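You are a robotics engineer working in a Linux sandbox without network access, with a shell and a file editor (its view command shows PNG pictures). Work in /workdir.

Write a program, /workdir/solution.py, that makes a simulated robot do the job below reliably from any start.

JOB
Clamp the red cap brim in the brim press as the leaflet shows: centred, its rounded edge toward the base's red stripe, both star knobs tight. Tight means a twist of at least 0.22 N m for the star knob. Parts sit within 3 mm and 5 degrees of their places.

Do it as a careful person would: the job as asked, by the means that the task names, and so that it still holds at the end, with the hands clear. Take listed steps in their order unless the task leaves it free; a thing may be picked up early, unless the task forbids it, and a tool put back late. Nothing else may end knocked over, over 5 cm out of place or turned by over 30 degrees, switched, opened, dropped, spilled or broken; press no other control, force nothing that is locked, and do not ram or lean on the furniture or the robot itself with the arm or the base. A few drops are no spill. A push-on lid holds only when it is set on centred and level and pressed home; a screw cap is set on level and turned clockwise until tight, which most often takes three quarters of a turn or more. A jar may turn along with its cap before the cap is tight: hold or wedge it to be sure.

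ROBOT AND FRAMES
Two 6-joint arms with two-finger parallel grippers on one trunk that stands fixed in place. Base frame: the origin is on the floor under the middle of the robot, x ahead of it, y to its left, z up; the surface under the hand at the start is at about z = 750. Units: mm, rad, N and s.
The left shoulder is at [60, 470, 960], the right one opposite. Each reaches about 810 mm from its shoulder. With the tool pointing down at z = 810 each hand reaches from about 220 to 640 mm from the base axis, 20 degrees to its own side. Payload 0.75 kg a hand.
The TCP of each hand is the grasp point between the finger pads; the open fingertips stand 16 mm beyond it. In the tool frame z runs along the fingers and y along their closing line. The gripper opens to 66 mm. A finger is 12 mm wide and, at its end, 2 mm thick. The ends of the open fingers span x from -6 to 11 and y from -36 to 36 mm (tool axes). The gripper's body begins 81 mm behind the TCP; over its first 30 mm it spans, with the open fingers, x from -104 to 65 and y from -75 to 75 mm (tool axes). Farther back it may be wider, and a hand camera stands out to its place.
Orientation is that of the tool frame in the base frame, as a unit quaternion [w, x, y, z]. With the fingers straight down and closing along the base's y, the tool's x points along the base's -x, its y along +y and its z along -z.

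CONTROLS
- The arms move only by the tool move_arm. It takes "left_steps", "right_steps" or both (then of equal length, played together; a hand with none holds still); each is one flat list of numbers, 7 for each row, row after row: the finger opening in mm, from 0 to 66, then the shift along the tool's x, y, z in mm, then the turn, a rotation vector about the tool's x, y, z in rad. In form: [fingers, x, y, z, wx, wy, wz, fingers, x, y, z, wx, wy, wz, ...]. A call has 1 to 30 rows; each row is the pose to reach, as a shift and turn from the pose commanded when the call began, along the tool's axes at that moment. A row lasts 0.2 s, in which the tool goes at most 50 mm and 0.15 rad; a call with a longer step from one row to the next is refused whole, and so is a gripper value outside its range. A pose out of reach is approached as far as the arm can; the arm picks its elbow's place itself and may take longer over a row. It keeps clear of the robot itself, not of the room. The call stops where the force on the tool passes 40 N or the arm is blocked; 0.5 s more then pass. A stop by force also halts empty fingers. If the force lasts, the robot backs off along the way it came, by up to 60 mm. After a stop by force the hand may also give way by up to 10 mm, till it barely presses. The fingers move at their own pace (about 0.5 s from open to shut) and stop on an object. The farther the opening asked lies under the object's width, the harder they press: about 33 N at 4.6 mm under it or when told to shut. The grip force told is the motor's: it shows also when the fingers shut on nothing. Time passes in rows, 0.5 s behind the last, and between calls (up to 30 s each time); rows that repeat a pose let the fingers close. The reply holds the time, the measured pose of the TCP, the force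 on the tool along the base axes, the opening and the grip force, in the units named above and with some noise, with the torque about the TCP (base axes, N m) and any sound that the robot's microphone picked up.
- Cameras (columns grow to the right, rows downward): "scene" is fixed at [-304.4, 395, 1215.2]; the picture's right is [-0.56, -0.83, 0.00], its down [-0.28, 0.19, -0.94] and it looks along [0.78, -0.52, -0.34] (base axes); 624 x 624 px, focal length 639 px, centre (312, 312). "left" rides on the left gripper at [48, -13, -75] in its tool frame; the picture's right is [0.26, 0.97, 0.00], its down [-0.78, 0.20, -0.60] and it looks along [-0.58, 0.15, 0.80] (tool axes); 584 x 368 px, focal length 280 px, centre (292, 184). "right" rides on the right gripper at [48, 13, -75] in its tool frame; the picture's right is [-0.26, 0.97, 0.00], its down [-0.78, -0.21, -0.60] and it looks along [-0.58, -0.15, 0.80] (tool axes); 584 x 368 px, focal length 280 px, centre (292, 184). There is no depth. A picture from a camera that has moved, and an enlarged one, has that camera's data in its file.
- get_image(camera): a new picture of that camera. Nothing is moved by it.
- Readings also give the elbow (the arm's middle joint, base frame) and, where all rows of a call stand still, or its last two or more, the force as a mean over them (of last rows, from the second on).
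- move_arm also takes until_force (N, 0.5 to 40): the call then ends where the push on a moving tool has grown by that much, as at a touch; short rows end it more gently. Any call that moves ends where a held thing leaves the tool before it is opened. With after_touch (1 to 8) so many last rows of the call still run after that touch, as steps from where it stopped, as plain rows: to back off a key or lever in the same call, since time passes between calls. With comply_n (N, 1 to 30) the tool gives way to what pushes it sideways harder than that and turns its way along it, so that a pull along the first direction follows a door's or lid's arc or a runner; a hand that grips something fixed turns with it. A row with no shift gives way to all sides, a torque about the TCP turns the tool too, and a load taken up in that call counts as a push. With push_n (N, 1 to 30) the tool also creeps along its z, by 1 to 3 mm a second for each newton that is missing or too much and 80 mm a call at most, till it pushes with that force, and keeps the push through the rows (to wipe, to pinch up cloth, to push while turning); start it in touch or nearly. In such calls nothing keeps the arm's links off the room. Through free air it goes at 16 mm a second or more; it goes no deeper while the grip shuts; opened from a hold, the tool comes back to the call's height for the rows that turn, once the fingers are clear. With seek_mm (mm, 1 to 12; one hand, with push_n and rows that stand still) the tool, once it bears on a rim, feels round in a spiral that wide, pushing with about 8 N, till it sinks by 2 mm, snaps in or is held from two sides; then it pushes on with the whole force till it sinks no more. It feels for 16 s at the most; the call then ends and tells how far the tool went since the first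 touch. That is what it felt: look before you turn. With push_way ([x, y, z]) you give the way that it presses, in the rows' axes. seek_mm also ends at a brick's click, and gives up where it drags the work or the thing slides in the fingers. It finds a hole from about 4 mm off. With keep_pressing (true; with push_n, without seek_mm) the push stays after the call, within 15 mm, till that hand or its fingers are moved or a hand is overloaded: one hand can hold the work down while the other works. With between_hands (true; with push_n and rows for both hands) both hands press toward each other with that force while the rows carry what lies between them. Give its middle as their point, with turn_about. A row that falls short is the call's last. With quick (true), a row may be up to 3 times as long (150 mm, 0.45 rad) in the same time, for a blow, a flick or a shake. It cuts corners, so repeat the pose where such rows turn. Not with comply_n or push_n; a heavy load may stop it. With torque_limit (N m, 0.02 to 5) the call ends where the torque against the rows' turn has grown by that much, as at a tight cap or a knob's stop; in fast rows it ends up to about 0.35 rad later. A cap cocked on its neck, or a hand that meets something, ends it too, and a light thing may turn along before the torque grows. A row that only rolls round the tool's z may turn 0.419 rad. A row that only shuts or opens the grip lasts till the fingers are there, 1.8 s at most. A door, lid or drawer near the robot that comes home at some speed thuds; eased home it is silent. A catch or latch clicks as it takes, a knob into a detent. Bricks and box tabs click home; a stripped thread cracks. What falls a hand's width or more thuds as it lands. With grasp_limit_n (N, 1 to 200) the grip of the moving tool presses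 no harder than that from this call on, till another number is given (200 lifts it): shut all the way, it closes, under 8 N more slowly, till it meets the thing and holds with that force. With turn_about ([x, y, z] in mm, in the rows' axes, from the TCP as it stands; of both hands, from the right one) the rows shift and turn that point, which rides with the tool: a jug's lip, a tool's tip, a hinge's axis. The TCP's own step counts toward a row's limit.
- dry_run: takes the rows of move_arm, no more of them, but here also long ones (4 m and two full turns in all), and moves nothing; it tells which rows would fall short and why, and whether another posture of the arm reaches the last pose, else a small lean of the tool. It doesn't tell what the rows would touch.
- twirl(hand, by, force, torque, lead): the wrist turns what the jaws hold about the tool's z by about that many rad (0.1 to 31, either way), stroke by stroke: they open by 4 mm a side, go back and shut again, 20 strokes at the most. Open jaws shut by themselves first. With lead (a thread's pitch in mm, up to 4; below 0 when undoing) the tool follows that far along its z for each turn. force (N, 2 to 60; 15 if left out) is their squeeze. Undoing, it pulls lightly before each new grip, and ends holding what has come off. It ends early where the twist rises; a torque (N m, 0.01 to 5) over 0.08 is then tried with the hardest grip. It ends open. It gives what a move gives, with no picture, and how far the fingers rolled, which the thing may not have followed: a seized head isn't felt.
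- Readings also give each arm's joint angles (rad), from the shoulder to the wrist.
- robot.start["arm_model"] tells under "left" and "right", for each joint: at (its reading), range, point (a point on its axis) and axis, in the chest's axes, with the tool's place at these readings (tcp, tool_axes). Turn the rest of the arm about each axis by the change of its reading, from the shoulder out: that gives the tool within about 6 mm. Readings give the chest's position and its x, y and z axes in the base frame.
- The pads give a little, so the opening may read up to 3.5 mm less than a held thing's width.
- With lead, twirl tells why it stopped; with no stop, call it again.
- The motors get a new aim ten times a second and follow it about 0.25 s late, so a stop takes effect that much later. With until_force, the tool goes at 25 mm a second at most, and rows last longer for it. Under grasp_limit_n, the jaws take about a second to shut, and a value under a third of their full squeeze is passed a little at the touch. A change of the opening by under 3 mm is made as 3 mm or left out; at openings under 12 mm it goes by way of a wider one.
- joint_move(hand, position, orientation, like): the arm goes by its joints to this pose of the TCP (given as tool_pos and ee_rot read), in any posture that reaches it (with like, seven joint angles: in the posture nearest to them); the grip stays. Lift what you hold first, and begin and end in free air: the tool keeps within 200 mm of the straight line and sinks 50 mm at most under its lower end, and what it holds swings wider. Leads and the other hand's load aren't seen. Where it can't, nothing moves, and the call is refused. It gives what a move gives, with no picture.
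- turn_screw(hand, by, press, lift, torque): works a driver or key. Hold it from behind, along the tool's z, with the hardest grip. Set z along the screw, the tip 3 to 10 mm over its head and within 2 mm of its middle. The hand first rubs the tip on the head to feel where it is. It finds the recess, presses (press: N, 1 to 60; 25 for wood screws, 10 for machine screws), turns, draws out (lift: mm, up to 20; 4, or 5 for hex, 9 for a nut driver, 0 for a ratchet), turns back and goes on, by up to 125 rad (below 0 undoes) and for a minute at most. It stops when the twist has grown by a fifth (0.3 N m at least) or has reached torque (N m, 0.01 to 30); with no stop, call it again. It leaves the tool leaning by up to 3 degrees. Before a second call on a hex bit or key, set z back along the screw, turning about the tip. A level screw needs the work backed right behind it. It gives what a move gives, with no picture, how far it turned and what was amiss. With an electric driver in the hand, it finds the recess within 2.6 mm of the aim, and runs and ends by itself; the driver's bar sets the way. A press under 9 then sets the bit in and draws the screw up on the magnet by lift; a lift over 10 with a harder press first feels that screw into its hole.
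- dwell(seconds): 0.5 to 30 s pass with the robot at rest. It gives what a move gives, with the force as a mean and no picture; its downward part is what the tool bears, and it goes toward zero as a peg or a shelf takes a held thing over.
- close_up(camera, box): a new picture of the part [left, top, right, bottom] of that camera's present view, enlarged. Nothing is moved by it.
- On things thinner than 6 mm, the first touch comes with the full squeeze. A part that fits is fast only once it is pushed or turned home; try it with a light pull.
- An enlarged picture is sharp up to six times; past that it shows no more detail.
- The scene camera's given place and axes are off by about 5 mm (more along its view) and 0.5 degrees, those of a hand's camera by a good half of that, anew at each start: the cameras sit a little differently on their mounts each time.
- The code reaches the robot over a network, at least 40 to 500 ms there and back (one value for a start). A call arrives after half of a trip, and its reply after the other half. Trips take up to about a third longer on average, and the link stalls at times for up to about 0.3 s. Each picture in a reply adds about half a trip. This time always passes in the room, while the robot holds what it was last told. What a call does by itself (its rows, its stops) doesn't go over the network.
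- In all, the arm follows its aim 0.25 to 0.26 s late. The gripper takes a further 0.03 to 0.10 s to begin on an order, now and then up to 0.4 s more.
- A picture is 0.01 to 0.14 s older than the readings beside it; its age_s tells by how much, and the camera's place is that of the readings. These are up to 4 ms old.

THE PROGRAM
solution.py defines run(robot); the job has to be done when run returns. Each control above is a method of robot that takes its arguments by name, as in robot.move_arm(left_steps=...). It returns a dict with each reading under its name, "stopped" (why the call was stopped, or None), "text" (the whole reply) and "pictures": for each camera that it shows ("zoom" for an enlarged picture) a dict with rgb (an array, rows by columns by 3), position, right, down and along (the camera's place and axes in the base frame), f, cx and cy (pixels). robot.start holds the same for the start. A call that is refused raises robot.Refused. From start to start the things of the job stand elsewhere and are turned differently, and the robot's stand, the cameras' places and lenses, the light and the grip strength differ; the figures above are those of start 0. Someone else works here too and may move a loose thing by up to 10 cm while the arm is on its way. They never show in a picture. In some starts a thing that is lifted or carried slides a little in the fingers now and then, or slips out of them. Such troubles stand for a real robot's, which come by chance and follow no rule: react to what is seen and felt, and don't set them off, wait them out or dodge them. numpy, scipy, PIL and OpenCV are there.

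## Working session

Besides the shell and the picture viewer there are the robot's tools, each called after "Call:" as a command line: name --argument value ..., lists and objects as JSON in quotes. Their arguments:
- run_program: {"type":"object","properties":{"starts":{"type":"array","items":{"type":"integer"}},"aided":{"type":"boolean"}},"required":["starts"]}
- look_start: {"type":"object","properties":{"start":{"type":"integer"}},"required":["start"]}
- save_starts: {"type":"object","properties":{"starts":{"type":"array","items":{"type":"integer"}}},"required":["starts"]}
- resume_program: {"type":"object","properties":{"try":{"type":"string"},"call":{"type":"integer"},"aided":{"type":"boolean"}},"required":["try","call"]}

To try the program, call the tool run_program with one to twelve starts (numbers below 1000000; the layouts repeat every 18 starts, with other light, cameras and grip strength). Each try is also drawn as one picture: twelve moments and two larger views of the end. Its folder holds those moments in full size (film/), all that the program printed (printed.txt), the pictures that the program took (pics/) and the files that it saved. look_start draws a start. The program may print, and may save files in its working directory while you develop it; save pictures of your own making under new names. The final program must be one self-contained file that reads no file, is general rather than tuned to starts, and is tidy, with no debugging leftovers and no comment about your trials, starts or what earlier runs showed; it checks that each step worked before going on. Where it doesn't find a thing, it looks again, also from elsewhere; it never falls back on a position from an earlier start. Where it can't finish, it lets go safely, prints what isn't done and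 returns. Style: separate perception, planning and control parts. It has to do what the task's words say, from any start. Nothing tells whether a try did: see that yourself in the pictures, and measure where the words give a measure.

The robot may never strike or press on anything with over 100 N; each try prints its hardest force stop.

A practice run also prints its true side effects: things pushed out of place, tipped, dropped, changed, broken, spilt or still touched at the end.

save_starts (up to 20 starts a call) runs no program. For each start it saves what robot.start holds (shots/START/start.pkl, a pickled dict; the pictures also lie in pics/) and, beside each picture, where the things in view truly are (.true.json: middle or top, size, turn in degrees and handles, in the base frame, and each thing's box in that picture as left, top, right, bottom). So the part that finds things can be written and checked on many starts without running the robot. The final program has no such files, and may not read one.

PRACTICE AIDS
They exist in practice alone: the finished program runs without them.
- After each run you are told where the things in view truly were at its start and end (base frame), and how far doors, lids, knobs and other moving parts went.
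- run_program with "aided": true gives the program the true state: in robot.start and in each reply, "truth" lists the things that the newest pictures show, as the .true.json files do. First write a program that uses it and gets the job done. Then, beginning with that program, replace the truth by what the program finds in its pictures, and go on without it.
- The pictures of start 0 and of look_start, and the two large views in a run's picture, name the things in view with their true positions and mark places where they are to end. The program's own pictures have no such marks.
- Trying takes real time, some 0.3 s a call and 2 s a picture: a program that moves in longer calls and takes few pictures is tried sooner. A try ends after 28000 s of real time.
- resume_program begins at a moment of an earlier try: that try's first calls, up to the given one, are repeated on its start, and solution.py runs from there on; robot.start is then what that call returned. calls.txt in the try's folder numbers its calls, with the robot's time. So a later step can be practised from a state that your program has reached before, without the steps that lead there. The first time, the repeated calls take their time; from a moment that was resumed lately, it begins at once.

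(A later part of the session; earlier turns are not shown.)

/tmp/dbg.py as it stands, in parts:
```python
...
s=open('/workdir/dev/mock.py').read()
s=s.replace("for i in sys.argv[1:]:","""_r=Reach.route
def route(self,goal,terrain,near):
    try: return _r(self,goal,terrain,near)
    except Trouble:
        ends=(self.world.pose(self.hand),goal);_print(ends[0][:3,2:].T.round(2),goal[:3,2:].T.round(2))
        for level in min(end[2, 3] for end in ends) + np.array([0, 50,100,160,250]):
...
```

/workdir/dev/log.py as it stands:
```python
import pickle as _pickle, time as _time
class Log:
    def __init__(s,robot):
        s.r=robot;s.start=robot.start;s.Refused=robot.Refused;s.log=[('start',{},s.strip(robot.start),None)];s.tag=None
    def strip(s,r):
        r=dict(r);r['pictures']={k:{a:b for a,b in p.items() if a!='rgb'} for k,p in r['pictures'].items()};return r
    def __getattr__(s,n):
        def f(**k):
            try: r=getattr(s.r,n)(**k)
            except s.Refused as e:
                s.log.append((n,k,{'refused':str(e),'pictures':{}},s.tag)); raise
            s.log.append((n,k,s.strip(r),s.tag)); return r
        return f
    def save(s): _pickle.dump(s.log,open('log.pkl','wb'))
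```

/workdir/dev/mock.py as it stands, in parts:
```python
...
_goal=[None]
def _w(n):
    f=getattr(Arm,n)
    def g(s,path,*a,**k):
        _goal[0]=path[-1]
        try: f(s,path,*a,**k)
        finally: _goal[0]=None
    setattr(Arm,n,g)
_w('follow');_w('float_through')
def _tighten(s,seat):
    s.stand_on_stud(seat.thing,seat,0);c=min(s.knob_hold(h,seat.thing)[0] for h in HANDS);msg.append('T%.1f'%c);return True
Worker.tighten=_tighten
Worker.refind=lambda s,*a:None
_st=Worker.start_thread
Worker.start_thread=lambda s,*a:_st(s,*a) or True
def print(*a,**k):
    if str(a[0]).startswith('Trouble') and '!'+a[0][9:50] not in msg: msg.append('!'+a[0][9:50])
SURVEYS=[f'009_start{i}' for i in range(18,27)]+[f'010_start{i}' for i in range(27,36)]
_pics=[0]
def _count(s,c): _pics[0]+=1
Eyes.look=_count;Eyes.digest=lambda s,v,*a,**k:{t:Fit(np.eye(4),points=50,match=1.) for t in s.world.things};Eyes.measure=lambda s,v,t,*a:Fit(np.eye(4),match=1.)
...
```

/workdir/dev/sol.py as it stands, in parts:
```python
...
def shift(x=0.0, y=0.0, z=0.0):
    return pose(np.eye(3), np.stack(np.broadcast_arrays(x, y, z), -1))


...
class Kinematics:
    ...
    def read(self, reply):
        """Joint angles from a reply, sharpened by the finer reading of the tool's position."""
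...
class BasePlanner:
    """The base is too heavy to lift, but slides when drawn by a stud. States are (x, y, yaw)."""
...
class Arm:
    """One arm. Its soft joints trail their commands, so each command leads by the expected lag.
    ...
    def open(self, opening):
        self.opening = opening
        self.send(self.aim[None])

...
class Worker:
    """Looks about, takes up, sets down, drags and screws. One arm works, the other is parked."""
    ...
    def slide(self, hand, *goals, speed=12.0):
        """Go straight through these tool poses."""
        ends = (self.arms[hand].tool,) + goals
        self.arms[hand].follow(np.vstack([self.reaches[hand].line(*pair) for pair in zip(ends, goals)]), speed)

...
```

```bash
cd /workdir && cat src/50_planning.py
```

```text
# ======================================================================================
# Planning: what is in the way, and how the arms get past it
# ======================================================================================

def finger_points(*openings):
    """Points along the fingers' long edges and faces."""
    levels = np.array(FINGER_TIP + FINGER_ROOT)[::-1]
    z = np.array([16, 12, 7, 1, -6, -15, -25, -36, -50, -66])
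    back, front, inner, outer = (np.interp(z, levels[:, 0], column) for column in levels.T[1:])
    edges = [(back, inner), (front, inner), (back, outer), (front, outer), ((back + front) / 2, outer)]
    return np.vstack([np.c_[x, side * (y + opening / 2), z][:10 if i == 0 else 2]
                      for i, opening in enumerate(openings) for x, y in edges for side in (1, -1)])


# Centres of 12 mm balls that fill out the near side of the gripper's body and its cameras.
BODY_POINTS = np.array([(x, y, -93) for x in np.linspace(-92, 53, 8) for y in np.linspace(-63, 63, 7)]
                       + [(x, y, z) for x, z in ((-120, -125), (-120, -150), (55, -125)) for y in (-25, 0, 25)])


class Terrain:
    """The heights of all that stands on the table. Where it was not seen to be bare, it counts as cluttered."""

    CLUTTER = 90.0
    MARGINS = ((0, 12), (2, 16), (4, 22), (8, 30), (16, 36), (28, 44))   # of fingers and of BODY_POINTS

    def __init__(self, world, known, edge, without=None):
        self.heights = np.full(TABLE_GRID.shape, TABLE, np.float32)
        for thing in world.things:
            if thing is not without and thing.parent not in HANDS:
                points = carry(world.pose(thing), thing.kind.cloud)
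                np.maximum.at(self.heights, TABLE_GRID.index(points), points[:, 2].astype(np.float32))
        self.heights = cv2.morphologyEx(self.heights, cv2.MORPH_CLOSE, np.ones((3, 3), np.uint8))
        x = TABLE_GRID.point(*np.indices(known.shape))[..., 0]
        cluttered = ~known & ((x < STAND_FRONT) | (x > edge + 16))
        self.heights[cluttered] = np.maximum(self.heights[cluttered], TABLE + self.CLUTTER)
        self.known, self.maps = known, {}

    def grown(self, margin):
        if margin not in self.maps:
            self.maps[margin] = cv2.dilate(self.heights, disc(margin / TABLE_GRID.cell)) + margin - 1.5
        return self.maps[margin]

    def room(self, tools, near_points):
        """How many of the margins the gripper keeps at each pose; `near_points` ride with the tool."""
        tools, kept = tools.astype(np.float32), True
        for points, margins in zip((near_points, BODY_POINTS), zip(*self.MARGINS)):
            points = carry(tools, points.astype(np.float32))
            cells = np.ravel_multi_index(TABLE_GRID.index(points), TABLE_GRID.shape)
            kept = kept & np.array([(points[..., 2] > self.grown(m).ravel()[cells]).all(-1) for m in margins])
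        return kept.sum(0)

    @cached_property
    def free_radius(self):
        """How far each cell lies from the nearest step in height."""
        steps = cv2.morphologyEx(self.heights, cv2.MORPH_GRADIENT, np.ones((3, 3), np.uint8)) > 1.5
        flat = self.known & ~steps & (self.heights < TABLE + BOARD_TOP + 2)
        return ndimage.distance_transform_edt(flat) * TABLE_GRID.cell


class Reach:
    """What one arm can reach, and by which way."""

    def __init__(self, world, hand):
        self.world, self.hand, self.model = world, hand, world.arms[hand]

    @property
    def shoulder(self):
        return carry(self.world.stand(self.hand), self.model.shoulder[None])[0]

    def strain(self, tools):
        """What each tool pose costs the arm: little in mid range, infinite beyond it."""
        q = self.world.joints_for(self.hand, tools)
        bends = q[..., [2, 4]]
        fine = ((q > self.model.low + 0.12) & (q < self.model.high - 0.12)).all(-1) & (bends > 0.28).all(-1)
        return np.where(fine, 16 * (np.maximum(0.62 - bends, 0) ** 2).sum(-1) + 0.08 * q[..., 5] ** 2, np.inf)

    def raised(self, tool, heights):
        """The pose raised by each height, and drawn in where the arm is too short for that."""
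        tools = shift(z=heights) @ tool
        wrist = carry(tools, np.array([[0, 0, -self.model.lengths[2]]]))[..., 0, :] - self.shoulder
        longest = max(0.975 * self.model.lengths[:2].sum(), norm(wrist[0]))
        excess = np.maximum(norm(wrist[:, :2]) - np.sqrt(np.maximum(longest ** 2 - wrist[:, 2] ** 2, 0)), 0)
        return shift(*(-excess[:, None] * unit(wrist[:, :2])).T) @ tools

    def backed(self, tool, distance, terrain, near_points):
        """The pose drawn back along the fingers, or raised where there is no room or reach for that."""
        way = tool @ shift(z=-np.linspace(0, distance, 12))
        room = terrain.room(way, near_points)
        if np.isfinite(self.strain(way[-1])) and room[-1] >= 3 and room.min() >= np.clip(room[0], 2, 4):
            return way[-1]
        return self.raised(tool, np.array([0, distance]))[1]

    def line(self, start, end):
        """Joint readings that take the tool straight from one pose to another."""
        twist = offset(start, end)
        shares = np.linspace(0, 1, 2 + int(norm(twist[:3]) / 12))[1:, None]
        return self.checked(self.world.joints_for(self.hand, start @ nudge(shares * twist)))

    def checked(self, path):
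        if not ((path > self.model.low + 0.03) & (path < self.model.high - 0.03)).all():
            raise Trouble(f"the way leads out of the {self.hand} arm's reach")
        return path

    def route(self, goal, terrain, near_points):
        """Joint readings up, across and down to a tool pose, as low as leaves good room."""
        ends, options = (self.world.pose(self.hand), goal), []
        for level in min(end[2, 3] for end in ends) + np.array([0, 25, 50, 75, 100, 130, 160, 200, 250]):
            lifts = [self.raised(end, np.linspace(0, max(level - end[2, 3], 0), 5)) for end in ends]
            up, down = self.world.joints_for(self.hand, np.array(lifts))
            path = np.vstack([up[1:], down[::-1]])
            if ((path > self.model.low + 0.03) & (path < self.model.high - 0.03)).all():
                across = self.world.tool(self.hand, np.linspace(up[-1], down[-1], 60))
                options.append((terrain.room(across, near_points).min(), -level, path))
        room, _, path = max(options, key=lambda option: option[:2], default=(0, 0, None))
        if room < 3:
            raise Trouble(f"the {self.hand} arm finds no clear way")
        return path

    def viewpoints(self, view, points, need, count, terrain=None):
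        """Tool poses whose pictures, masked like `view`, cover the points according to need."""
        x, y, z, yaw, lean = (a.ravel() for a in np.meshgrid(
            np.arange(240, 530, 70), self.shoulder[1] - np.sign(self.shoulder[1]) * np.arange(0, 560, 60),
            [TABLE + 260] + [TABLE + 170] * (terrain is not None), np.arange(12) * WHOLE / 12, [-0.5, -0.25, 0, 0.3]))
        tools = shift(x, y, z) @ tool_down(yaw, lean)
        tools = tools[self.strain(tools) < 0.7]
        if terrain:
            tools = tools[terrain.room(tools, finger_points(WIDE_OPEN)) == len(terrain.MARGINS)]
        shown = view.shows(carry(inv(tools @ self.world.mount(self.hand)), points), 250 if terrain else 400)
        chosen = []
        for _ in range(count):
            best = np.argmax(shown @ need)
            chosen.append(tools[best])
            need = need * (1 - 0.5 * shown[best])
            shown[norm(tools[:, :3, 3] - tools[best, :3, 3]) < 80] *= 0.7
            shown[best] = 0
        return chosen


# ======================================================================================
# Planning: grasps, and places to change them
# ======================================================================================

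@dataclass(eq=False)
class Seat:
    """A place for a thing: its pose in `parent`, and heights above that pose."""
    kind: Kind
    local: np.ndarray
    entry: float = 0.0      # where it may first touch on the way down
    drop: float = 1.0       # where it is let go
    parent: Thing = None
    thing: Thing = None     # what sits there
    done: bool = False

    @property
    def on_stud(self):
        return self.parent is not None and self.kind not in (LOWER, BRIM)

    def probes(self):
        """The seat, then places on a spiral round it at which to feel for its mouth."""
        count = np.arange(18 if self.parent and self.kind is not BRIM else 3)
        radius = 0.85 * np.sqrt(count) * (len(count) > 3)
        along, across = (1.4, 0.7) if self.kind.grip.spins == 2 else (1, 1)
        steps = shift(along * radius * np.cos(2.4 * count), across * radius * np.sin(2.4 * count))
        return [replace(self, local=self.local @ step) for step in steps @ turn_z(0.003 * radius * np.sin(1.7 * count))]


class Errand:
    """The cheapest way to get a thing to its seat, putting it down for a new grasp where need be."""

    ROOM_COSTS = np.array([np.inf, 5, 2, 0.7, 0, 0, 0])
    RISE, LIFTS = 25.0, (0, 2, 4, 7)

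    def __init__(self, world, reaches, terrain, thing, seat):
        self.world, self.reaches, self.terrain, self.thing, self.seat = world, reaches, terrain, thing, seat
        self.kind, self.grip = thing.kind, thing.kind.grip
        self.fingers = finger_points(self.grip.opening, self.grip.width + 6)

    def costs(self, poses, holds, rise, most_slant=0.16):
        """For each hand, pose, twin and hold, the cost of having the tool there and `rise` above."""
        local = (self.kind.twins[:, None] @ holds).reshape(-1, 4, 4)
        down, slant = -poses[:, 2, :3] @ local[:, :3, 2].T, np.abs(poses[:, 2, :3] @ local[:, :3, 1].T)
        i, j = np.nonzero((down > 0.55) & (slant < np.maximum(slant.min(1, keepdims=True) + 0.05, most_slant)))
        tools = poses[i] @ local[j]
        cost = np.array([np.maximum(reach.strain(tools), reach.strain(shift(z=rise) @ tools))
                         for reach in self.reaches.values()]) + 3 * np.arccos(np.minimum(down[i, j], 1)) ** 2
        for part in np.array_split(np.flatnonzero(np.isfinite(cost).any(0)), len(tools) // 4000 + 1):
            cost[:, part] += self.ROOM_COSTS[self.terrain.room(tools[part], self.fingers)]
        out = np.full((len(HANDS),) + down.shape, np.inf)
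        out[:, i, j] = cost + 6 * slant[i, j]
        return out.reshape(len(HANDS), len(poses), -1, len(holds))

    def seat_costs(self, seat, holds):
        """As `costs`, at a seat. A knob goes on its stud only when held along the tool's axis."""
        T = shift(z=seat.drop + 1) @ self.world.pose(seat.parent) @ seat.local
        cost = self.costs(T[None], holds, max(seat.entry - seat.drop, 0) + self.RISE)[:, 0]
        if self.kind is KNOB and seat.parent:
            star = carry(inv(holds), np.array([[0, 0, self.grip.station]]))[:, 0]
            cost[..., (holds[:, 2, 2] > -np.cos(0.1)) | (np.abs(star[:, 0]) > 2.5)] = np.inf
        return cost

    @cached_property
    def stopovers(self):
        """Resting poses on free, flat places."""
        grid, free = TABLE_GRID, self.terrain.free_radius.copy()
        cells = grid.point(*np.indices(grid.shape))
        free[np.min([norm(cells - reach.shoulder[:2]) for reach in self.reaches.values()], 0) > 600] = 0
        poses = []
        while len(poses) < 400 and free.max() > 32:
            best = np.unravel_index(np.argmax(np.minimum(free, 60) - np.abs(cells[..., 1] - self.midway) / 10
                                              - 100 * (free <= 32)), grid.shape)
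            free[norm(cells - cells[best]) < 45] = 0
            for roll, period in self.kind.rests[:3 if self.kind is KNOB else 1]:
                yaws = np.arange(0, period - 0.01, WHOLE / 12) if roll or self.grip.spins < 3 else np.zeros(1)
                poses += list(self.kind.resting(roll, yaws, *cells[best], self.terrain.heights[best]))
        poses = np.reshape(poses, (-1, 4, 4))
        return poses[self.terrain.free_radius[grid.index(carry(poses, self.kind.surface[0]))].min(1) > 10]

    @property
    def midway(self):
        return self.world.pose(self.seat.parent)[1, 3]

    @cached_property
    def tables(self):
        """The cost of each hand and hold at each stopover, and the cost of going on from each."""
        holds, fees = self.grip.holds
        at = self.costs(shift(z=1) @ self.stopovers, holds, self.RISE).min(2)
        togo = self.seat_costs(self.seat, holds).min(1)
        for _ in range(2):
            onward = (at + (togo + fees)[:, None]).min((0, 2)) + self.grip.bother
            togo = np.minimum(togo, (at + onward[:, None]).min(1, initial=np.inf))
        return togo, onward

    def grasp(self, shunned=()):
        """The hand, and the tool's pose in the thing's axes, with which to take it up; None if it is hemmed in."""
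        holds, fees = self.grip.holds
        T = self.world.pose(self.thing)
        level = turn_z(np.arctan2(-T[2, 0], T[2, 1]) * (self.grip.spins > 2 and abs(T[2, 2]) < 0.95))
        here = self.costs((T @ level)[None], holds, self.RISE, 0.5)[:, 0] + fees
        if np.isinf(here.min()):
            return None
        local = level @ self.kind.twins[:, None] @ holds
        for tool in shunned:
            here += 3 * (norm(offset(tool, T @ local.reshape(-1, 4, 4)) / np.repeat([25, 0.4], 3)) < 1
                         ).reshape(local.shape[:2])
        total = here + self.seat_costs(self.seat, holds).min(1)[:, None]
        if total.min() > here.min() + self.grip.bother + 1:
            total = here + self.tables[0][:, None]
        if np.isinf(total.min()):
            raise Trouble(f"no hand can bring the {self.kind.name} to its place")
        hand, twin, hold = np.unravel_index(total.argmin(), total.shape)
        return HANDS[hand], local[twin, hold]

    def pinch(self):
        """For a thing that is hemmed in: a hand, a hold that leans sideways to clear the obstacle, and the way out."""
        T, rolls = self.world.pose(self.thing), np.array([-0.45, -0.35, -0.25, 0.25, 0.35, 0.45])
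        yaw, roll, tilt = (a.ravel() for a in np.meshgrid(np.arange(2) * HALF, rolls, np.linspace(-0.5, 0.5, 7)))
        local = shift(z=self.grip.station) @ turn_x(roll) @ tool_down(yaw, tilt) @ shift(-3, 0, -6)
        cost = self.ROOM_COSTS[self.terrain.room(T @ local, self.fingers)] + 10 * roll ** 2 + 3 * tilt ** 2
        cost = cost + [reach.strain(T @ local) for reach in self.reaches.values()]
        hand, best = np.unravel_index(cost.argmin(), cost.shape)
        if np.isinf(cost.min()) or T[2, 2] < 0.9:
            raise Trouble(f"no hand can take hold of the {self.kind.name}")
        return HANDS[hand], local[best], -np.sign(roll[best]) * self.RISE * unit(T[:2, 1])

    def destination(self, aside=False):
        """The seat or a stopover, so turned and with such a drop that the thing can be let go there as it is held."""
        hand, holds = HANDS.index(self.thing.parent), inv(self.thing.local)[None]
        options = [(np.inf, None, 0)]
        for lift in self.LIFTS:
            if not aside and self.seat.drop + lift <= self.seat.entry - 2:
                seat = replace(self.seat, drop=self.seat.drop + lift)
                cost = self.seat_costs(seat, holds)[hand, :, 0] + lift
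                options.append((cost.min(), seat, cost.argmin()))
        if min(option[0] for option in options) > self.grip.bother + 1 and len(self.stopovers):
            for lift in self.LIFTS:
                cost = self.costs(shift(z=1 + lift) @ self.stopovers, holds, self.RISE)[hand, :, :, 0]
                cost += np.minimum(self.tables[1], 100)[:, None] + lift
                best, twin = np.unravel_index(cost.argmin(), cost.shape)
                options.append((cost.min(), Seat(self.kind, self.stopovers[best], drop=1 + lift), twin))
        _, seat, twin = min(options, key=lambda option: option[0])
        if seat is None:
            raise Trouble(f"the {self.kind.name} cannot be set down as it is held")
        return replace(seat, local=seat.local @ self.kind.twins[twin])


# ======================================================================================
# Planning: a place for the base
# ======================================================================================

class BasePlanner:
    """The base is too heavy to lift, but slides when drawn by a stud. States are (x, y, yaw)."""

    UPRIGHT_REACH, DRAG_REACH = 560.0, 640.0   # from the shoulder, with the tool upright and leant
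    GYRATION, STEP = 111.0, 12.0
    HEIGHT, OPENING, LEAD = 42.0, 36.0, 25.0   # of the grip on the stud; how far the command runs ahead
    RIM = np.array([(x, y, 0) for x in np.linspace(-135, 135, 9) for y in (-42, 0, 42) if y or abs(x) == 135])

    def __init__(self, world, reaches, terrain, seats):
        self.world, self.reaches, self.terrain, self.seats = world, reaches, terrain, seats
        self.shoulders = np.array([reach.shoulder[:2] for reach in reaches.values()])
        self.gap = ndimage.distance_transform_edt(terrain.known & (terrain.heights < TABLE + 2)) * TABLE_GRID.cell

    @staticmethod
    def lever(states, x):
        return np.asarray(x)[..., None] * np.stack([np.cos(states[:, 2]), np.sin(states[:, 2])], -1)

    @classmethod
    def drawn(cls, states, stud, step):
        """The states after a stud was drawn by a short step."""
        lever = cls.lever(states, stud)
        turn = (lever[:, 0] * step[:, 1] - lever[:, 1] * step[:, 0]) / (STUD_X ** 2 + cls.GYRATION ** 2)
        states = states + np.c_[lever + step, turn]
        return states - np.c_[cls.lever(states, stud), 0 * turn]

    def clearance(self, states):
        return self.gap[TABLE_GRID.index(carry(shift(*states.T[:2]) @ turn_z(states[:, 2]), self.RIM))].min(1)

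    def awkwardness(self, states):
        """How far the tools would have to lean at the seats, and how many things would change hands."""
        total = np.maximum(25 - self.clearance(states), 0) / 15
        backs = inv(shift(*states.T[:2]) @ turn_z(states[:, 2]))
        for thing in (thing for thing in self.world.things if thing.kind in (SLEEVE, KNOB) and not thing.parent):
            local = carry(backs, thing.kind.middle_at(thing.local)[None])[:, 0, :2]
            total += np.maximum(75 - norm(np.maximum(np.abs(local) - (130, 30), 0)), 0) / 15
        for seat in self.seats:
            ways = states[:, :2] + self.lever(states, seat.local[0, 3]) - self.shoulders[:, None]
            along = np.abs((ways * self.lever(states, 1)).sum(-1)) if seat.kind.grip.spins < 3 else norm(ways)
            with np.errstate(invalid="ignore"):
                beyond = along - np.sqrt(self.UPRIGHT_REACH ** 2 - norm(ways) ** 2 + along ** 2 + 1e-6)
            beyond = np.nan_to_num(beyond, nan=500)
            cost = (np.maximum(beyond + 25, 0) / 25) ** 2 if seat.kind is KNOB else (np.maximum(beyond, 0) / 90) ** 2
            cost += np.maximum(beyond - (10 if seat.kind is KNOB else 110), 0)
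            places = [self.world.pose(thing)[:2, 3] for thing in self.world.all(seat.kind)]
            own = norm(self.shoulders - np.mean(places, 0)).argmin()
            total += np.minimum(cost[own], cost[1 - own] + seat.kind.grip.bother)
        return total

    def drags(self, start, fee):
        """First drags (stud's x, shift) of the best plans of up to three drags, each costing `fee`; None is to stay."""
        states, spent, firsts = start[None], np.zeros(1), np.zeros((1, 3))
        tightest = min(self.clearance(states)[0] - 2, 8)
        plans = [(self.awkwardness(states), firsts)]
        for depth in range(3):
            index, stud, way = (a.ravel() for a in np.meshgrid(
                np.arange(len(states)), (-STUD_X, STUD_X), np.arange(24) * WHOLE / 24))
            states, spent, firsts, found = states[index], spent[index] + fee, firsts[index], []
            step = self.STEP * np.c_[np.cos(way), np.sin(way)]
            hands = np.ones((len(states), len(HANDS)), bool)
            for count in range(1, 22):
                hands &= norm((states[:, :2] + self.lever(states, stud))[:, None] - self.shoulders) < self.DRAG_REACH
                states = self.drawn(states, stud, step)
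                gap = self.clearance(states)
                spent = spent + self.STEP / 200 + (np.maximum(22 - gap, 0) / 25) ** 2
                firsts = firsts if depth else np.c_[stud, count * step]
                fine = (gap >= tightest) & hands.any(1)
                states, spent, firsts, stud, step, hands = (a[fine] for a in (states, spent, firsts, stud, step, hands))
                found += [(states, spent, firsts)] * (count > 2)
            states, spent, firsts = (np.concatenate(parts) for parts in zip(*found))
            order = np.argsort(spent)
            order = order[np.unique(np.round(states[order] / (8, 8, 0.06)), axis=0, return_index=True)[1]]
            states, spent, firsts = states[order], spent[order], firsts[order]
            plans.append((spent + self.awkwardness(states), firsts))
            order = np.unique(np.r_[np.argsort(plans[-1][0])[:100], np.arange(0, len(spent), len(spent) // 250 + 1)])
            states, spent, firsts = states[order], spent[order], firsts[order]
        totals, firsts = (np.concatenate(parts) for parts in zip(*plans))
        order = np.argsort(totals)
        order = order[np.sort(np.unique(firsts[order], axis=0, return_index=True)[1])]
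        return [(first[0], first[1:]) if first[0] else None for first in firsts[order[:40]]]

    def hold(self, base, stud, step):
        """The hand, and the tool's pose in the base's axes, that pushes the stud with a pad; or None."""
        yaw, lean = (a.ravel() for a in np.meshgrid(np.arange(36) * WHOLE / 36, np.arange(-0.6, 0.61, 0.1)))
        local = shift(stud, 0, self.HEIGHT) @ tool_down(yaw, lean) @ shift(-2, 0, -4)
        tools = self.world.pose(base) @ local
        askew = np.arccos(np.minimum(np.abs(tools[:, :2, 1] @ unit(step)), 1))
        cost = np.where(askew < 0.8, 3 * askew ** 2 + 3 * lean ** 2, np.inf)
        for share in (0, 0.5, 1):
            cost += Errand.ROOM_COSTS[self.terrain.room(shift(*share * step) @ tools, finger_points(self.OPENING))]
        moves = (shift(), shift(z=75), shift(*(step + self.LEAD * unit(step))), shift(*step, 75))
        cost = cost + [np.max([reach.strain(move @ tools) for move in moves], 0) for reach in self.reaches.values()]
        hand, best = np.unravel_index(cost.argmin(), cost.shape)
        return (HANDS[hand], local[best]) if np.isfinite(cost.min()) else None

    def next_drag(self, base, fee):
        """The hand, hold, stud and shift of the best drag that can be done; None if it had best stay."""
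        for drag in self.drags(state_of(self.world.pose(base)), fee):
            if drag is None:
                break
            if hold := self.hold(base, *drag):
                return *hold, *drag
        return None


def state_of(T):
    return np.r_[T[:2, 3], heading(T[:3, 0])]
```

```bash
cd /workdir && cat src/40_eyes.py; cat dev/x_job.py; cat dev/rep.py; cat all.sh dev/all.sh 2>/dev/null
```

```text
# ======================================================================================
# Perception: looking, tracking and finding
# ======================================================================================

WORK_AREA = ((STAND_FRONT, -520), (770, 560))
TABLE_GRID = Grid((0, -700), (1000, 760), 2)


def area_round(point, radius):
    return np.clip([point[:2] - radius, point[:2] + radius], *WORK_AREA)


class Eyes:
    """Takes pictures and keeps the world's estimate in step with them."""

    def __init__(self, link, world):
        self.link, self.world = link, world
        self.tables, self.fingers = {}, []
        self.known = np.zeros(TABLE_GRID.shape, bool)
        self.edge = STAND_FRONT   # where the table begins

    def look(self, camera):
        return self.view_of(camera, self.link.call("get_image", camera=camera)["pictures"][camera], self.link.reply)

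    def view_of(self, camera, picture, reply):
        arms = self.world.arms
        joints = {hand: arms[hand].read(reply) for hand in HANDS}
        if camera in HANDS:
            exact = arms[camera].solve(camera_pose(picture) @ inv(self.world.mounts[camera]))
            if np.abs(exact - joints[camera]).max() < 0.02:
                joints[camera] = exact
        view = View(camera, picture, joints, {hand: reply[hand + "_opening"] for hand in HANDS})
        self.prepare(view)
        return view

    def prepare(self, view):
        """Mask the camera's own fingers and set its white balance."""
        view.table = self.tables.get(view.camera, view.table)
        if view.camera in HANDS:
            back = inv(self.world.mount(view.camera))
            view.mask([(hull, back @ shift(y=side * view.openings[view.camera] / 2))
                       for side, hull in FINGER_HULLS.items()])

    def sight(self, view, without=None):
        """What may hide a thing in this view: the other things, the other grippers and the robot's stand."""
        world = self.world
        camera = world.camera(view)
        solids = [(thing.kind.mesh, world.pose(thing, view.joints))
                  for thing in world.things if thing is not without] + [(STAND, shift())]
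        for hand in sorted(set(HANDS) - {view.camera}):
            tool = world.pose(hand, view.joints)
            solids += [(GRIPPER_BODY, tool)] + [(hull, tool @ shift(y=side * view.openings[hand] / 2))
                                                for side, hull in FINGER_HULLS.items()]
        return Sight(view, camera, [(mesh, inv(camera) @ T) for mesh, T in solids])

    # ---- things whose place is about known

    def measure(self, view, thing, doubt=0.0):
        """Fit a thing where it is expected; doubt widens the search by so many times the slack."""
        world = self.world
        T, slope = world.relative(view, thing)
        if not view.may_show(thing.kind.mesh, T):
            return Fit(T)
        solids = self.sight(view, thing).solids if thing.slot else []
        spread = 1.5 * slope @ world.cov @ slope.T + doubt ** 2 * world.slack_in(slope) + world.SIGHTING_ERROR
        found = fit(thing.kind, [Sight(view, np.eye(4), solids)], T, spread)
        return replace(found, enough=found.enough * thing.plainness)

    def remeasure(self, view, thing, moved, found, spread, enough):
        """A fit that allows for `moved` lying off by this covariance, if it matches well enough."""
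        before = self.world.cov.copy()
        self.world.loosen(moved, spread)
        wider = self.measure(view, thing)
        if wider.points >= 20 and wider.match > enough:
            return wider
        self.world.cov = before
        return found

    def refit(self, view, thing, found, in_focus, seen):
        """A better fit than a poor one, if the press or the thing was pushed, or a long thing is off lengthwise."""
        press = thing.parent if isinstance(thing.parent, Thing) else None
        if press and thing.kind in RIGID and found.match < 0.6 and not (press in seen and seen[press].good):
            found = self.remeasure(view, thing, press, found, pushed(press), max(found.match + 0.15, 0.7))
        movable = thing.parent not in HANDS and found.points >= 40 and not (press and thing.kind.small)
        if found.match < (0.8 if in_focus else 0.6 if thing.kind is BASE else 0.5 * movable):
            found = self.remeasure(view, thing, thing, found, pushed(thing), max(found.match + 0.15, 0.7))
        if found.match < 0.92 and found.points >= 40 and thing.kind in RIGID:
            lengthwise = np.diag(np.square([5.0, 0, 0, 0, 0, 0]))
            found = self.remeasure(view, thing, thing, found, lengthwise, max(found.match + 0.07, 0.8))
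        return found

    def digest(self, view, focus=None, without=None):
        """Update all that a picture shows, the large things first. Gives the fit of each thing in view."""
        seen = {}
        for thing in sorted(self.world.things, key=lambda thing: (thing.kind is not BASE, -thing.kind.mesh.radius)):
            if (without and without in (thing, thing.parent)) or (found := self.measure(view, thing)).points < 20:
                continue
            seen[thing] = self.refit(view, thing, found, thing is focus, seen)
            if seen[thing].good:
                self.world.absorb(view, thing, seen[thing])
        return seen

    def finger_sightings(self, view):
        """The fingertips tell how the camera sits on its hand."""
        view.mask(())
        fingers = [Thing(kind, view.camera, shift(y=side * view.openings[view.camera] / 2))
                   for side, kind in FINGERS.items()]
        return [(view, finger, self.measure(view, finger)) for finger in fingers]

    # ---- things whose place is not known

    def floors_under(self, points):
        """The heights of the table, the boards and the base's plate under these points."""
        heights = np.full(len(points), TABLE)
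        for thing in self.world.things:
            if thing.kind in (BRIM_BOARD, CLAMP_BOARD, BASE):
                local = carry(inv(self.world.pose(thing)), points)
                over = (np.abs(local) < thing.kind.mesh.vertices.max(0))[:, :2].all(1)
                heights[over] = TABLE + (PLATE_TOP if thing.kind is BASE else BOARD_TOP)
        return np.unique(heights)

    def best_sights(self, sights, kind, T, count):
        """The sights that show most of a thing at pose T."""
        def shown(sight):
            points = carry(inv(sight.camera) @ T, kind.surface[0][::10])
            free = sight.view.is_free(sight.view.project(points)) & (points[:, 2] > 20)
            free[free] = ~hidden(points[free], sight.solids)
            return free.mean() ** 2 * sight.view.f / norm(points.mean(0))

        merits = np.array([shown(sight) for sight in sights])
        return [sights[i] for i in np.argsort(-merits)[:count] if merits[i] > 0.1 * merits.max()]

    def coverage(self, views, points):
        """How many good pictures there are of each point."""
        return sum((view.shows(carry(inv(self.world.camera(view)), points), 250) for view in views),
                   np.zeros(len(points)))

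    def open_table(self, points):
        """Which points lie over the table and clear of the leaflet, whose drawings look like the things."""
        clear = points[..., 0] > self.edge
        for leaflet in self.world.all(LEAFLET):
            local = carry(inv(self.world.pose(leaflet)), points)
            clear &= (np.abs(local[..., 0]) > 215) | (local[..., 1] < -102)
        return clear

    def restings(self, kind, roll, yaw, x, y):
        """The poses of a thing that lies like this, on each floor or holder that is there."""
        for floor in self.floors_under(carry(kind.resting(roll, yaw, x, y, TABLE), kind.surface[0])):
            for lift in kind.lifts if floor == TABLE + BOARD_TOP else (0,):
                yield kind.resting(roll, yaw, x, y, floor + lift)

    def hunches(self, kind, sights, area, count, without):
        """Resting poses where the colours suggest a thing of this kind, or where a holder would offer it."""
        grid = Grid(area[0] - 32, area[1] + 32, 4 if kind.small else 6)
        cells = np.dstack([grid.point(*np.indices(grid.shape)), np.full(grid.shape, TABLE)])
        volume, allowed = ColourVolume(sights, grid), self.open_table(cells).astype(float)
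        for thing in self.world.things:
            if kind.small and thing is not without and set(thing.kind.colours) & set(kind.colours):
                allowed[grid.index(carry(self.world.pose(thing), thing.kind.cloud))] *= 0.6
        proposals = volume.proposals(kind, 4 + count * (len(kind.rests) + 2), allowed)
        for merit, *place in proposals:
            if merit > 0.4 * proposals[min(count, len(proposals)) - 1][0]:
                yield from self.restings(kind, *place)
        for mould in self.world.all(UPPER) if kind.small else ():
            top = self.world.pose(mould) @ shift(z=BAR_TOP)
            over = (np.abs(carry(inv(top), cells)[..., :2]) < (130, 20)).all(-1)
            for _, *place in volume.proposals(kind, 6, over, top[2, 3]) if over.any() else ():
                yield kind.resting(*place, top[2, 3])
        for board in self.world.all(CLAMP_BOARD) if kind is WASHER else ():
            for (*_, x, y), way in itertools.product(board.kind.holders, (1, -1)):
                yield self.world.pose(board) @ shift(way * x, way * y, BOARD_TOP + kind.lifts[-1])

    def variants(self, kind, T):
        """The other ways in which a thing could lie at or close by the place of pose T."""
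        x, y, z = kind.middle_at(T)
        yield from T @ shift(np.array([-12, 12]))
        for roll, period in kind.rests:
            for yaw in heading(T[:3, 0]) + np.arange(0, max(period - 0.01, 0.01), WHOLE / 12 if kind.small else HALF):
                if z < TABLE + 60:
                    yield from self.restings(kind, roll, yaw, x, y)
                else:
                    yield kind.resting(roll, yaw, x, y, carry(T, kind.mesh.vertices)[:, 2].min())

    def scored(self, kind, sights, guesses):
        """The fitted poses, each after its score for edges and colours."""
        for T in guesses:
            chosen = self.best_sights(sights, kind, T, 4)
            tilt = 0.13 if kind.leans else 0.03
            found = fit(kind, chosen, T, spread_of(kind, T, 4, 3, tilt, 0.08 + 2 / kind.mesh.radius))
            if found.points >= 20 and self.open_table(kind.middle_at(found.pose)[None])[0]:
                yield found.match * (0.3 + 0.7 * colour_match(kind, chosen, found.pose)), found.pose

    def distinct(self, kind, scored, without=None):
        """The scored poses, best first, that lie clear of one another and of known things."""
        rivals = [thing for thing in self.world.things if thing is not without
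                  and (thing.kind is kind or (not thing.parent and thing.kind.small and kind.small))]
        taken = [(point, 7 if thing.parent else 16) for thing in rivals
                 for point in carry(self.world.pose(thing), np.outer((0.3, 1, 1.7), thing.kind.mesh.middle))]
        out = []
        for score, T in sorted(scored, key=lambda entry: -entry[0]):
            if all(norm((kind.middle_at(T) - other)[:2]) > apart for other, apart in taken):
                out.append((score, T))
                taken.append((kind.middle_at(T), 16))
        return out

    def candidates(self, kind, views, area, count, without=None, guesses=()):
        """Scored poses of a kind in an area, best first; a doubtful one among the first few is tried all ways."""
        sights = [self.sight(view, without) for view in views]
        hunches = self.hunches(kind, sights, area, count + len(self.world.all(kind)), without)
        scored = list(self.scored(kind, sights, (*guesses, *hunches)))
        for score, T in self.distinct(kind, scored, without)[:count]:
            if score < kind.sure_score + 0.1:
                scored += self.scored(kind, sights, self.variants(kind, T))
        return self.distinct(kind, scored, without)

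    # ---- the first look round

    def balance(self, views):
        """Each camera's white balance, from the colour of the table top."""
        x, y = np.mgrid[250:600:6, -350:400:6].reshape(2, -1)
        points = np.c_[x, y, np.full(len(x), TABLE)]
        for camera in sorted({view.camera for view in views}):
            samples = []
            for view in (view for view in views if view.camera == camera):
                pixels = view.project(carry(inv(self.world.camera(view)), points))
                samples.append(hues(view.rgb).reshape(-1, 3)[view.index(pixels[view.is_free(pixels)])])
            self.tables[camera] = table_hues(np.vstack(samples))

    def find_boards(self, views):
        """The two largest patches of wood; the brim's board is the one with red over it."""
        sights = [self.sight(view) for view in views]
        volume = ColourVolume(sights, Grid(*WORK_AREA, 8))
        places = [np.array(place[3:]) for place in volume.proposals(BRIM_BOARD, 20)]
        places = places[:1] + [place for place in places if norm(place - places[0]) > 220][:1]
        if len(places) < 2:
            return False
        red = ndimage.uniform_filter(volume.layer(("brim",), 6), 25)
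        places.sort(key=lambda place: -red[volume.grid.index(place)])
        for kind, place in zip((BRIM_BOARD, CLAMP_BOARD), places):
            guesses = kind.resting(0, np.arange(8) * HALF / 8, *place, TABLE)
            chosen = self.best_sights(sights, kind, guesses[0], 3)
            merits = [sum(fit(kind, [sight], T, spread_of(kind, T, 20, 8, 0.03, 0.1)).match for sight in chosen)
                      for T in guesses]
            T = guesses[np.argmax(merits)]
            self.world.add(kind, T, spread_of(kind, T, 15, 0.2, 0.001, 0.12))
        return True

    def find_leaflet(self, views):
        """The large white sheet that faces the robot, with bare table before and beside it."""
        sights = [self.sight(view) for view in views]
        volume = ColourVolume(sights, Grid((400, -450), (1000, 500), 10))
        patches = (("white", [(x, z / 2 - 95, z) for x in range(-200, 201, 25) for z in (21, 70)]),
                   ("table", [(x, -115, 0) for x in range(-200, 201, 25)]),
                   ("table", [(x, y, 0) for x in (-235, 235) for y in (-80, -50)]))
        turns = shift(z=TABLE) @ turn_z(np.linspace(-0.6, 0.6, 19) - QUARTER)
        scores = np.array([np.prod([volume.mean((colour,), carry(turn, np.array(spots))) for colour, spots in patches], 0)
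                           for turn in turns])
        turn, i, j = np.unravel_index(scores.argmax(), scores.shape)
        T = shift(*volume.grid.point(i, j)) @ turns[turn]
        for size in (20, 8):
            T = fit(LEAFLET, sights, T, spread_of(LEAFLET, T, size, 0.2, 0.001, size / 200)).pose
        self.world.add(LEAFLET, T, spread_of(LEAFLET, T, 5, 0.2, 0.001, 0.03))

    def find_edge(self, views):
        """The table's near edge: the line along y on which the pictures agree in showing a step in tone."""
        nearest = min(carry(thing.local, thing.kind.mesh.vertices)[:, 0].min() for thing in self.world.things)
        grid = Grid((STAND_FRONT, -400), (max(nearest, STAND_FRONT) + 12, 400), 2)
        steps, seen = np.zeros((2,) + grid.shape)
        for sight in map(self.sight, views):
            free = sight.view.free * sight.view.uncovered(sight.solids)
            free = grid.sample(sight, cv2.erode(free, disc(4)).astype(np.float32), TABLE)
            tones = np.dstack([grid.sample(sight, tone, TABLE) for tone in cv2.split(sight.view.tones)])
            step = norm(cv2.blur(slopes(tones)[1], (9, 1))) / sight.view.faint
            steps += free * ndimage.maximum_filter1d(step ** 2 / (step ** 2 + 1), 3, 0)
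            seen += free
        profile = steps.sum(1) / (seen.sum(1) + 300)
        if profile.max() > 0.45:
            self.edge = grid.point(profile.argmax(), 0)[0]

    def home(self, kind):
        """Where a kind of thing is first looked for: at its board, and the base between the boards."""
        brim, clamp = (self.world.all(board)[0].local[:3, 3] for board in (BRIM_BOARD, CLAMP_BOARD))
        return (brim + clamp) / 2 if kind is BASE else brim if kind in (LOWER, BRIM) else clamp

    def find(self, kinds, views, doubt):
        """Add what is missing of these kinds, and calibrate; where two claim one place, the likelier has it."""
        world = self.world
        kinds = [kind for kind in kinds if world.missing(kind)]
        found = [(score, kind, T) for kind in kinds
                 for score, T in self.candidates(kind, views, area_round(self.home(kind), 270), world.missing(kind))]
        for score, kind, T in sorted(found, key=lambda entry: -entry[0]):
            if score > kind.sure_score and world.missing(kind) and self.distinct(kind, [(score, T)]):
                world.add(kind, *found_at(kind, T))
        if kinds:
            self.calibrate(views, doubt)

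    def calibrate(self, views, doubt):
        """Fit all known things in all views, then solve for everything together."""
        sightings = self.fingers + [(view, thing, self.measure(view, thing, doubt))
                                    for view in views for thing in self.world.things]
        self.world.adjust([entry for entry in sightings if entry[2].good], np.geomspace(doubt, 1, 5))

    def find_landmarks(self, views):
        """Set up the cameras and find the boards. Gives whether both were found."""
        self.fingers = []
        for hand in HANDS:
            self.fingers += max((self.finger_sightings(view) for view in views if view.camera == hand),
                                key=lambda sightings: sum(found.match for *_, found in sightings))
        self.world.adjust(self.fingers, (1, 1))
        for _ in range(2):
            for view in views:
                self.prepare(view)
            self.balance(views)
        return self.find_boards(views)

    def find_all(self, views):
        """Calibrate on the large things, then find the small ones."""
        for doubt in (8, 5):
            self.calibrate(views, doubt)
        self.find((BASE, BRIM), views, 3)
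        self.find((LOWER, UPPER), views, 3)
        self.find_leaflet(views)
        self.find_edge(views)
        self.find((KNOB, SLEEVE, WASHER), views, 2)
        self.find((BASE, BRIM, LOWER, UPPER), views, 3)
        self.find((KNOB, SLEEVE, WASHER), views, 2)
        self.turn_boards()
        self.chart(views)

    def turn_boards(self):
        """A board looks the same after half a turn; what it offers shows where its holders are."""
        for board_kind, kind in ((BRIM_BOARD, BRIM), (CLAMP_BOARD, WASHER)):
            for board in self.world.all(board_kind):
                holders = np.array(board_kind.holders)[:, 3:]
                places = np.reshape([(inv(board.local) @ thing.local)[:2, 3] for thing in self.world.all(kind)], (-1, 1, 2))
                if norm(places + holders).min(initial=99) < norm(places - holders).min(initial=99):
                    self.world.redefine(board, turn_z(HALF))

    def chart(self, views):
        """Mark as known the cells that show bare table, and those under and close to known things."""
        seen, bare = np.zeros((2,) + TABLE_GRID.shape)
        for view in views:
            sight = self.sight(view)
            free = view.free * view.uncovered(sight.solids)
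            tint = (hues(view.rgb) - view.table) / (1.1, 0.06, 0.06)
            seen += TABLE_GRID.sample(sight, free.astype(np.float32), TABLE)
            bare += TABLE_GRID.sample(sight, (free * (norm(tint) < 1)).astype(np.float32), TABLE)
        covered = np.zeros(TABLE_GRID.shape, np.uint8)
        for thing in self.world.things:
            covered[TABLE_GRID.index(carry(self.world.pose(thing), thing.kind.cloud))] = 1
        known = cv2.dilate(covered, disc(7)) | ((bare > 0.5 * seen) & (seen > 0.5))
        self.known |= cv2.morphologyEx(known, cv2.MORPH_CLOSE, disc(6)) > 0
        self.known[:TABLE_GRID.index(np.array([self.edge, 0]))[0]] = False


def pushed(thing):
    """The covariance of twist of a thing that may have been pushed a little over the table."""
    return spread_of(thing.kind, thing.local, 5, 0.2, 0.001, min(4 / thing.kind.mesh.radius, 0.3))


def found_at(kind, T):
    """The pose and covariance with which a thing that was just found enters the estimate."""
    if kind is BASE:
        T = kind.resting(0, heading(T[:3, 0]), *T[:2, 3], TABLE)
        return T, spread_of(kind, T, 4, 0.2, 0.001, 0.03)
    return T, spread_of(kind, T, 3, 3, 0.08 if kind.leans else 0.03, 0.05 + 1 / kind.mesh.radius)
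import os as _os, traceback as _tb, sys as _sys
_KINDS={k.name:k for k in (BASE,BRIM_BOARD,CLAMP_BOARD,LEAFLET,LOWER,UPPER,BRIM,SLEEVE,WASHER,KNOB)}
_trace=open('trace.txt','w');_R=[None];_T0=_time.time()
def tr(*a): print('[%d %.0fs]'%(len(_R[0].log)-1+_R[0].base,_R[0].clock()),*a,file=_trace,flush=True)
def _clock(s): return next((e[2]['clock'] for e in s.log[::-1] if 'clock' in e[2]),0)
Log.clock=_clock;Log.base=0
_print=print
def print(*a,**k):
    if 'file' in k: return _print(*a,**k)
    tr('PRINT',*a)
    if not str(a[0]).startswith('  '): _print(str(len(_R[0].log)-1+_R[0].base),*[str(x)[:150] for x in a])
class _P(_pickle.Pickler):
    def persistent_id(s,o):
        if isinstance(o,Kind): return o.name if o.name in _KINDS else 'finger'
        if isinstance(o,Log): return 'robot'
        if isinstance(o,type) and globals().get(o.__name__) is o and o.__module__==Job.__module__: return 'cls:'+o.__name__
        if isinstance(o,View) and not getattr(o,'blank',False): return 'view'
class _U(_pickle.Unpickler):
    def persistent_load(s,i): return _R[0] if i=='robot' else globals()[i[4:]] if i[:4]=='cls:' else _KINDS.get(i)
def _ck(job,name):
    for v in job.worker.blanks.values(): v.blank=True;v.maps={}
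    _P(open('ck_%d_%s.pkl'%(len(_R[0].log)-1+_R[0].base,name),'wb')).dump(job)
def _overlay(eyes,v):
    im=np.clip(v.rgb*1.3,0,255).astype('uint8')
    for t in eyes.world.things:
        T=eyes.world.pose(t,v.joints)
        if not v.may_show(t.kind.mesh,inv(eyes.world.camera(v))@T) or t.kind is LEAFLET: continue
        o=Outline(t.kind,T,eyes.sight(v,t),500);ok=v.is_free(o.pixels)
        for (x,y),r in zip(o.pixels[ok]+.5,o.rim[ok]): im[int(y),int(x)]=(0,255,0) if r else (0,255,255)
    return im
_dig,_mea,_look=Eyes.digest,Eyes.measure,Eyes.look;_fits=[]
def _measure(s,v,t,*a,**k):
    f=_mea(s,v,t,*a,**k)
    if f.points>=20: _fits.append('%s%d'%(t.kind.name.split()[0][:4] if t.kind not in(BRIM_BOARD,CLAMP_BOARD) else 'B',100*f.match))
    return f
def _lk(s,c):
    v=_look(s,c);v.n=len(_R[0].log)-1+_R[0].base;return v
def _digest(s,v,*a,**k):
    _fits.clear();out=_dig(s,v,*a,**k);tr('see',v.camera,v.n,*_fits)
    im=_overlay(s,v);cv2.putText(im,str(v.n),(4,16),0,.55,(255,255,0));cv2.imwrite('obs_%d.jpg'%v.n,im[...,::-1],[1,93]);return out
Eyes.digest,Eyes.measure,Eyes.look=_digest,_measure,_lk
_cand=Eyes.candidates
def _candidates(s,k,v,a,n,*b,**kw):
    C=_cand(s,k,v,a,n,*b,**kw);tr('cand',k.name,*['%d@%s'%(100*c[0],k.middle_at(c[1]).round().astype(int).tolist()) for c in C[:n+1]]);return C
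Eyes.candidates=_candidates
_fol=Arm.follow
def _follow(s,path,*a,**k):
    _fol(s,path,*a,**k);g=s.world.tool(s.hand,path[-1]);t=s.tool
    tr('  at',s.hand,t[:3,3].round(1),'miss',(t-g)[:3,3].round(1),'tilt %.0f'%np.degrees(np.arccos(-t[2,2])),'F',s.reading('ft_force'),'op',s.reading('opening'))
Arm.follow=_follow
def _wrap(cls,n):
    f=getattr(cls,n)
    def g(s,*a,**k):
        tr(n.upper(),*[x.kind.name if isinstance(x,(Thing,Seat)) else x if isinstance(x,(str,float,int)) else np.round(x).tolist() if np.size(x)<4 else '' for x in a if not isinstance(x,Kind)])
        if cls is Job and n in('fill','place_base','finish'): _ck(s,n+(a[0].kind.name.split()[0] if a else ''))
        return f(s,*a,**k)
    setattr(cls,n,g)
for _c,_n in((Job,'fill place_base check_brim inspect'),(Worker,'take set_down let_go drag tighten refind centre'),(Arm,'')):
    for _m in _n.split():
        if hasattr(_c,_m): _wrap(_c,_m)
np.set_printoptions(suppress=True,linewidth=200)
def run(robot):
    robot=_R[0]=Log(robot)
    try:
        if 'scene' not in robot.start['pictures'] or robot.start.get('clock',0)>1:
            f=min(open('/workdir/dev/resume.txt').read().split(),key=lambda f:abs(_U(open(f,'rb')).load().worker.link.reply['clock']-robot.start['clock']));robot.base=int(f.split('ck_')[1].split('_')[0]);job=_U(open(f,'rb')).load();job.worker.link.reply=dict(job.worker.link.reply,**{k:v for k,v in robot.start.items() if k!='pictures'})
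            Job.survey=lambda s:None;job.worker.link.arms=job.worker.arms
            if 'place_base' not in f: Job.place_base=lambda s:None
        else: job=Job(robot)
        try: job.work()
        except Trouble as e: print('Giving up:',e)
        job.leave();print('undone',[s.kind.name for s in job.seats if not s.done])
    except Exception:
        t=_tb.format_exc();tr(t);_print(t[-130:])
    finally:
        tr('END real %.0f'%(_time.time()-_T0));robot.save()
"""python rep.py 020 : short report of each try of a batch"""
import sys,glob,re,pickle,numpy as np
for run in sorted(glob.glob('/workdir/runs/%s*'%sys.argv[1])):
    T=open(run+'/trace.txt').read().splitlines();ev=[]
    for l in T:
        m=re.match(r'\[(\d+) (\d+)s\] (.*)',l)
        if not m: ev.append(l.strip()[:70]) if 'Error' in l else None;continue
        n,t,x=m.groups();w=x.split()
        if w[0]=='TAKE': ev.append(w[2][:3].replace('sta','kno')+w[1][0].upper()+n)
        elif w[0]=='CENTRE': ev.append('C'+n)
        elif w[0]=='DRAG': ev.append('D')
        elif w[0]=='REFIND': ev.append('RF'+n)
        elif w[0]=='TIGHTEN': ev.append('T'+n)
        elif w[0]=='PRINT' and w[1] in('Trouble:','Giving','undone'): ev.append('<%s %s>'%(n,' '.join(w[2:]).replace('the ','')[:60]))
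        elif w[0]=='END': ev.append('END %ss real%s'%(t,w[-1]))
    s=int(run.split('start')[1]);print(run.split('/')[-1],'L%d:'%(s%18),*ev)
#!/bin/bash
export OMP_NUM_THREADS=1; cd /workdir/dev; (python $1 0 1 2 3 4 5 6 7 8 > o1.txt 2>&1 &  python $1 9 10 11 12 13 14 15 16 17 > o2.txt 2>&1; wait); cat o1.txt o2.txt | grep -v "twist rose" | cut -c1-${2:-330} | head -40
```

```bash
cd /workdir && python - <<'E'
import re
p='dev/mock.py';t=open(p).read()
t=t.replace("_w('follow');_w('float_through')","""_w('follow');_w('float_through')
_pt=Arm.pull_to
def _pull(s,q,*a,**k):
    _goal[0]=q
    try: _pt(s,q,*a,**k)
    finally: _goal[0]=None
Arm.pull_to=_pull
BasePlanner.LEAD=25.
_haul=Worker.haul
def _h(s,hand,step):
    s.slide(hand,shift(*step)@s.arms[hand].tool)
Worker.haul=_h""")
open(p,'w').write(t)
p='dev/x_job.py';t=open(p).read()
t=t.replace("refind centre'","refind centre draw_clear'")
open(p,'w').write(t)
E
time ./all.sh mock.py 260; cat dev/b7.py
```

```text
from rp import *
job=replay('026_start87',164)
w,e,k=job.world,job.eyes,job.worker
u=w.all(UPPER)[0];seat=job.seats_for(UPPER)[0];er=job.errand(u,seat)
T=w.pose(u);print(T.round(2),'edge',e.edge)
holds,fees=UPPER.grip.holds
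for tw in UPPER.twins:
    tools=T@tw@holds
    print('room',er.terrain.room(tools,er.fingers))
    print('roomF',er.terrain.room(tools@shift(z=0),finger_points(46)))
    for h in HANDS: print(h,k.reaches[h].strain(tools).round(1),k.reaches[h].strain(shift(z=25)@tools).round(1))
print('seat',er.seat_costs(seat,holds).round(1))
H=er.terrain.heights
im=cv2.applyColorMap(((H-750)*2.2).clip(0,255).astype('uint8'),cv2.COLORMAP_JET)
P=carry(T@holds[5],er.fingers);i,j=TABLE_GRID.index(P);im[i,j]=255
cv2.imwrite('/workdir/v/a.png',cv2.resize(im[::-1,::-1][150:,150:600],None,fx=2,fy=2,interpolation=0))bash: ./all.sh: No such file or directory

real	0m0.001s
user	0m0.000s
sys	0m0.001s
```

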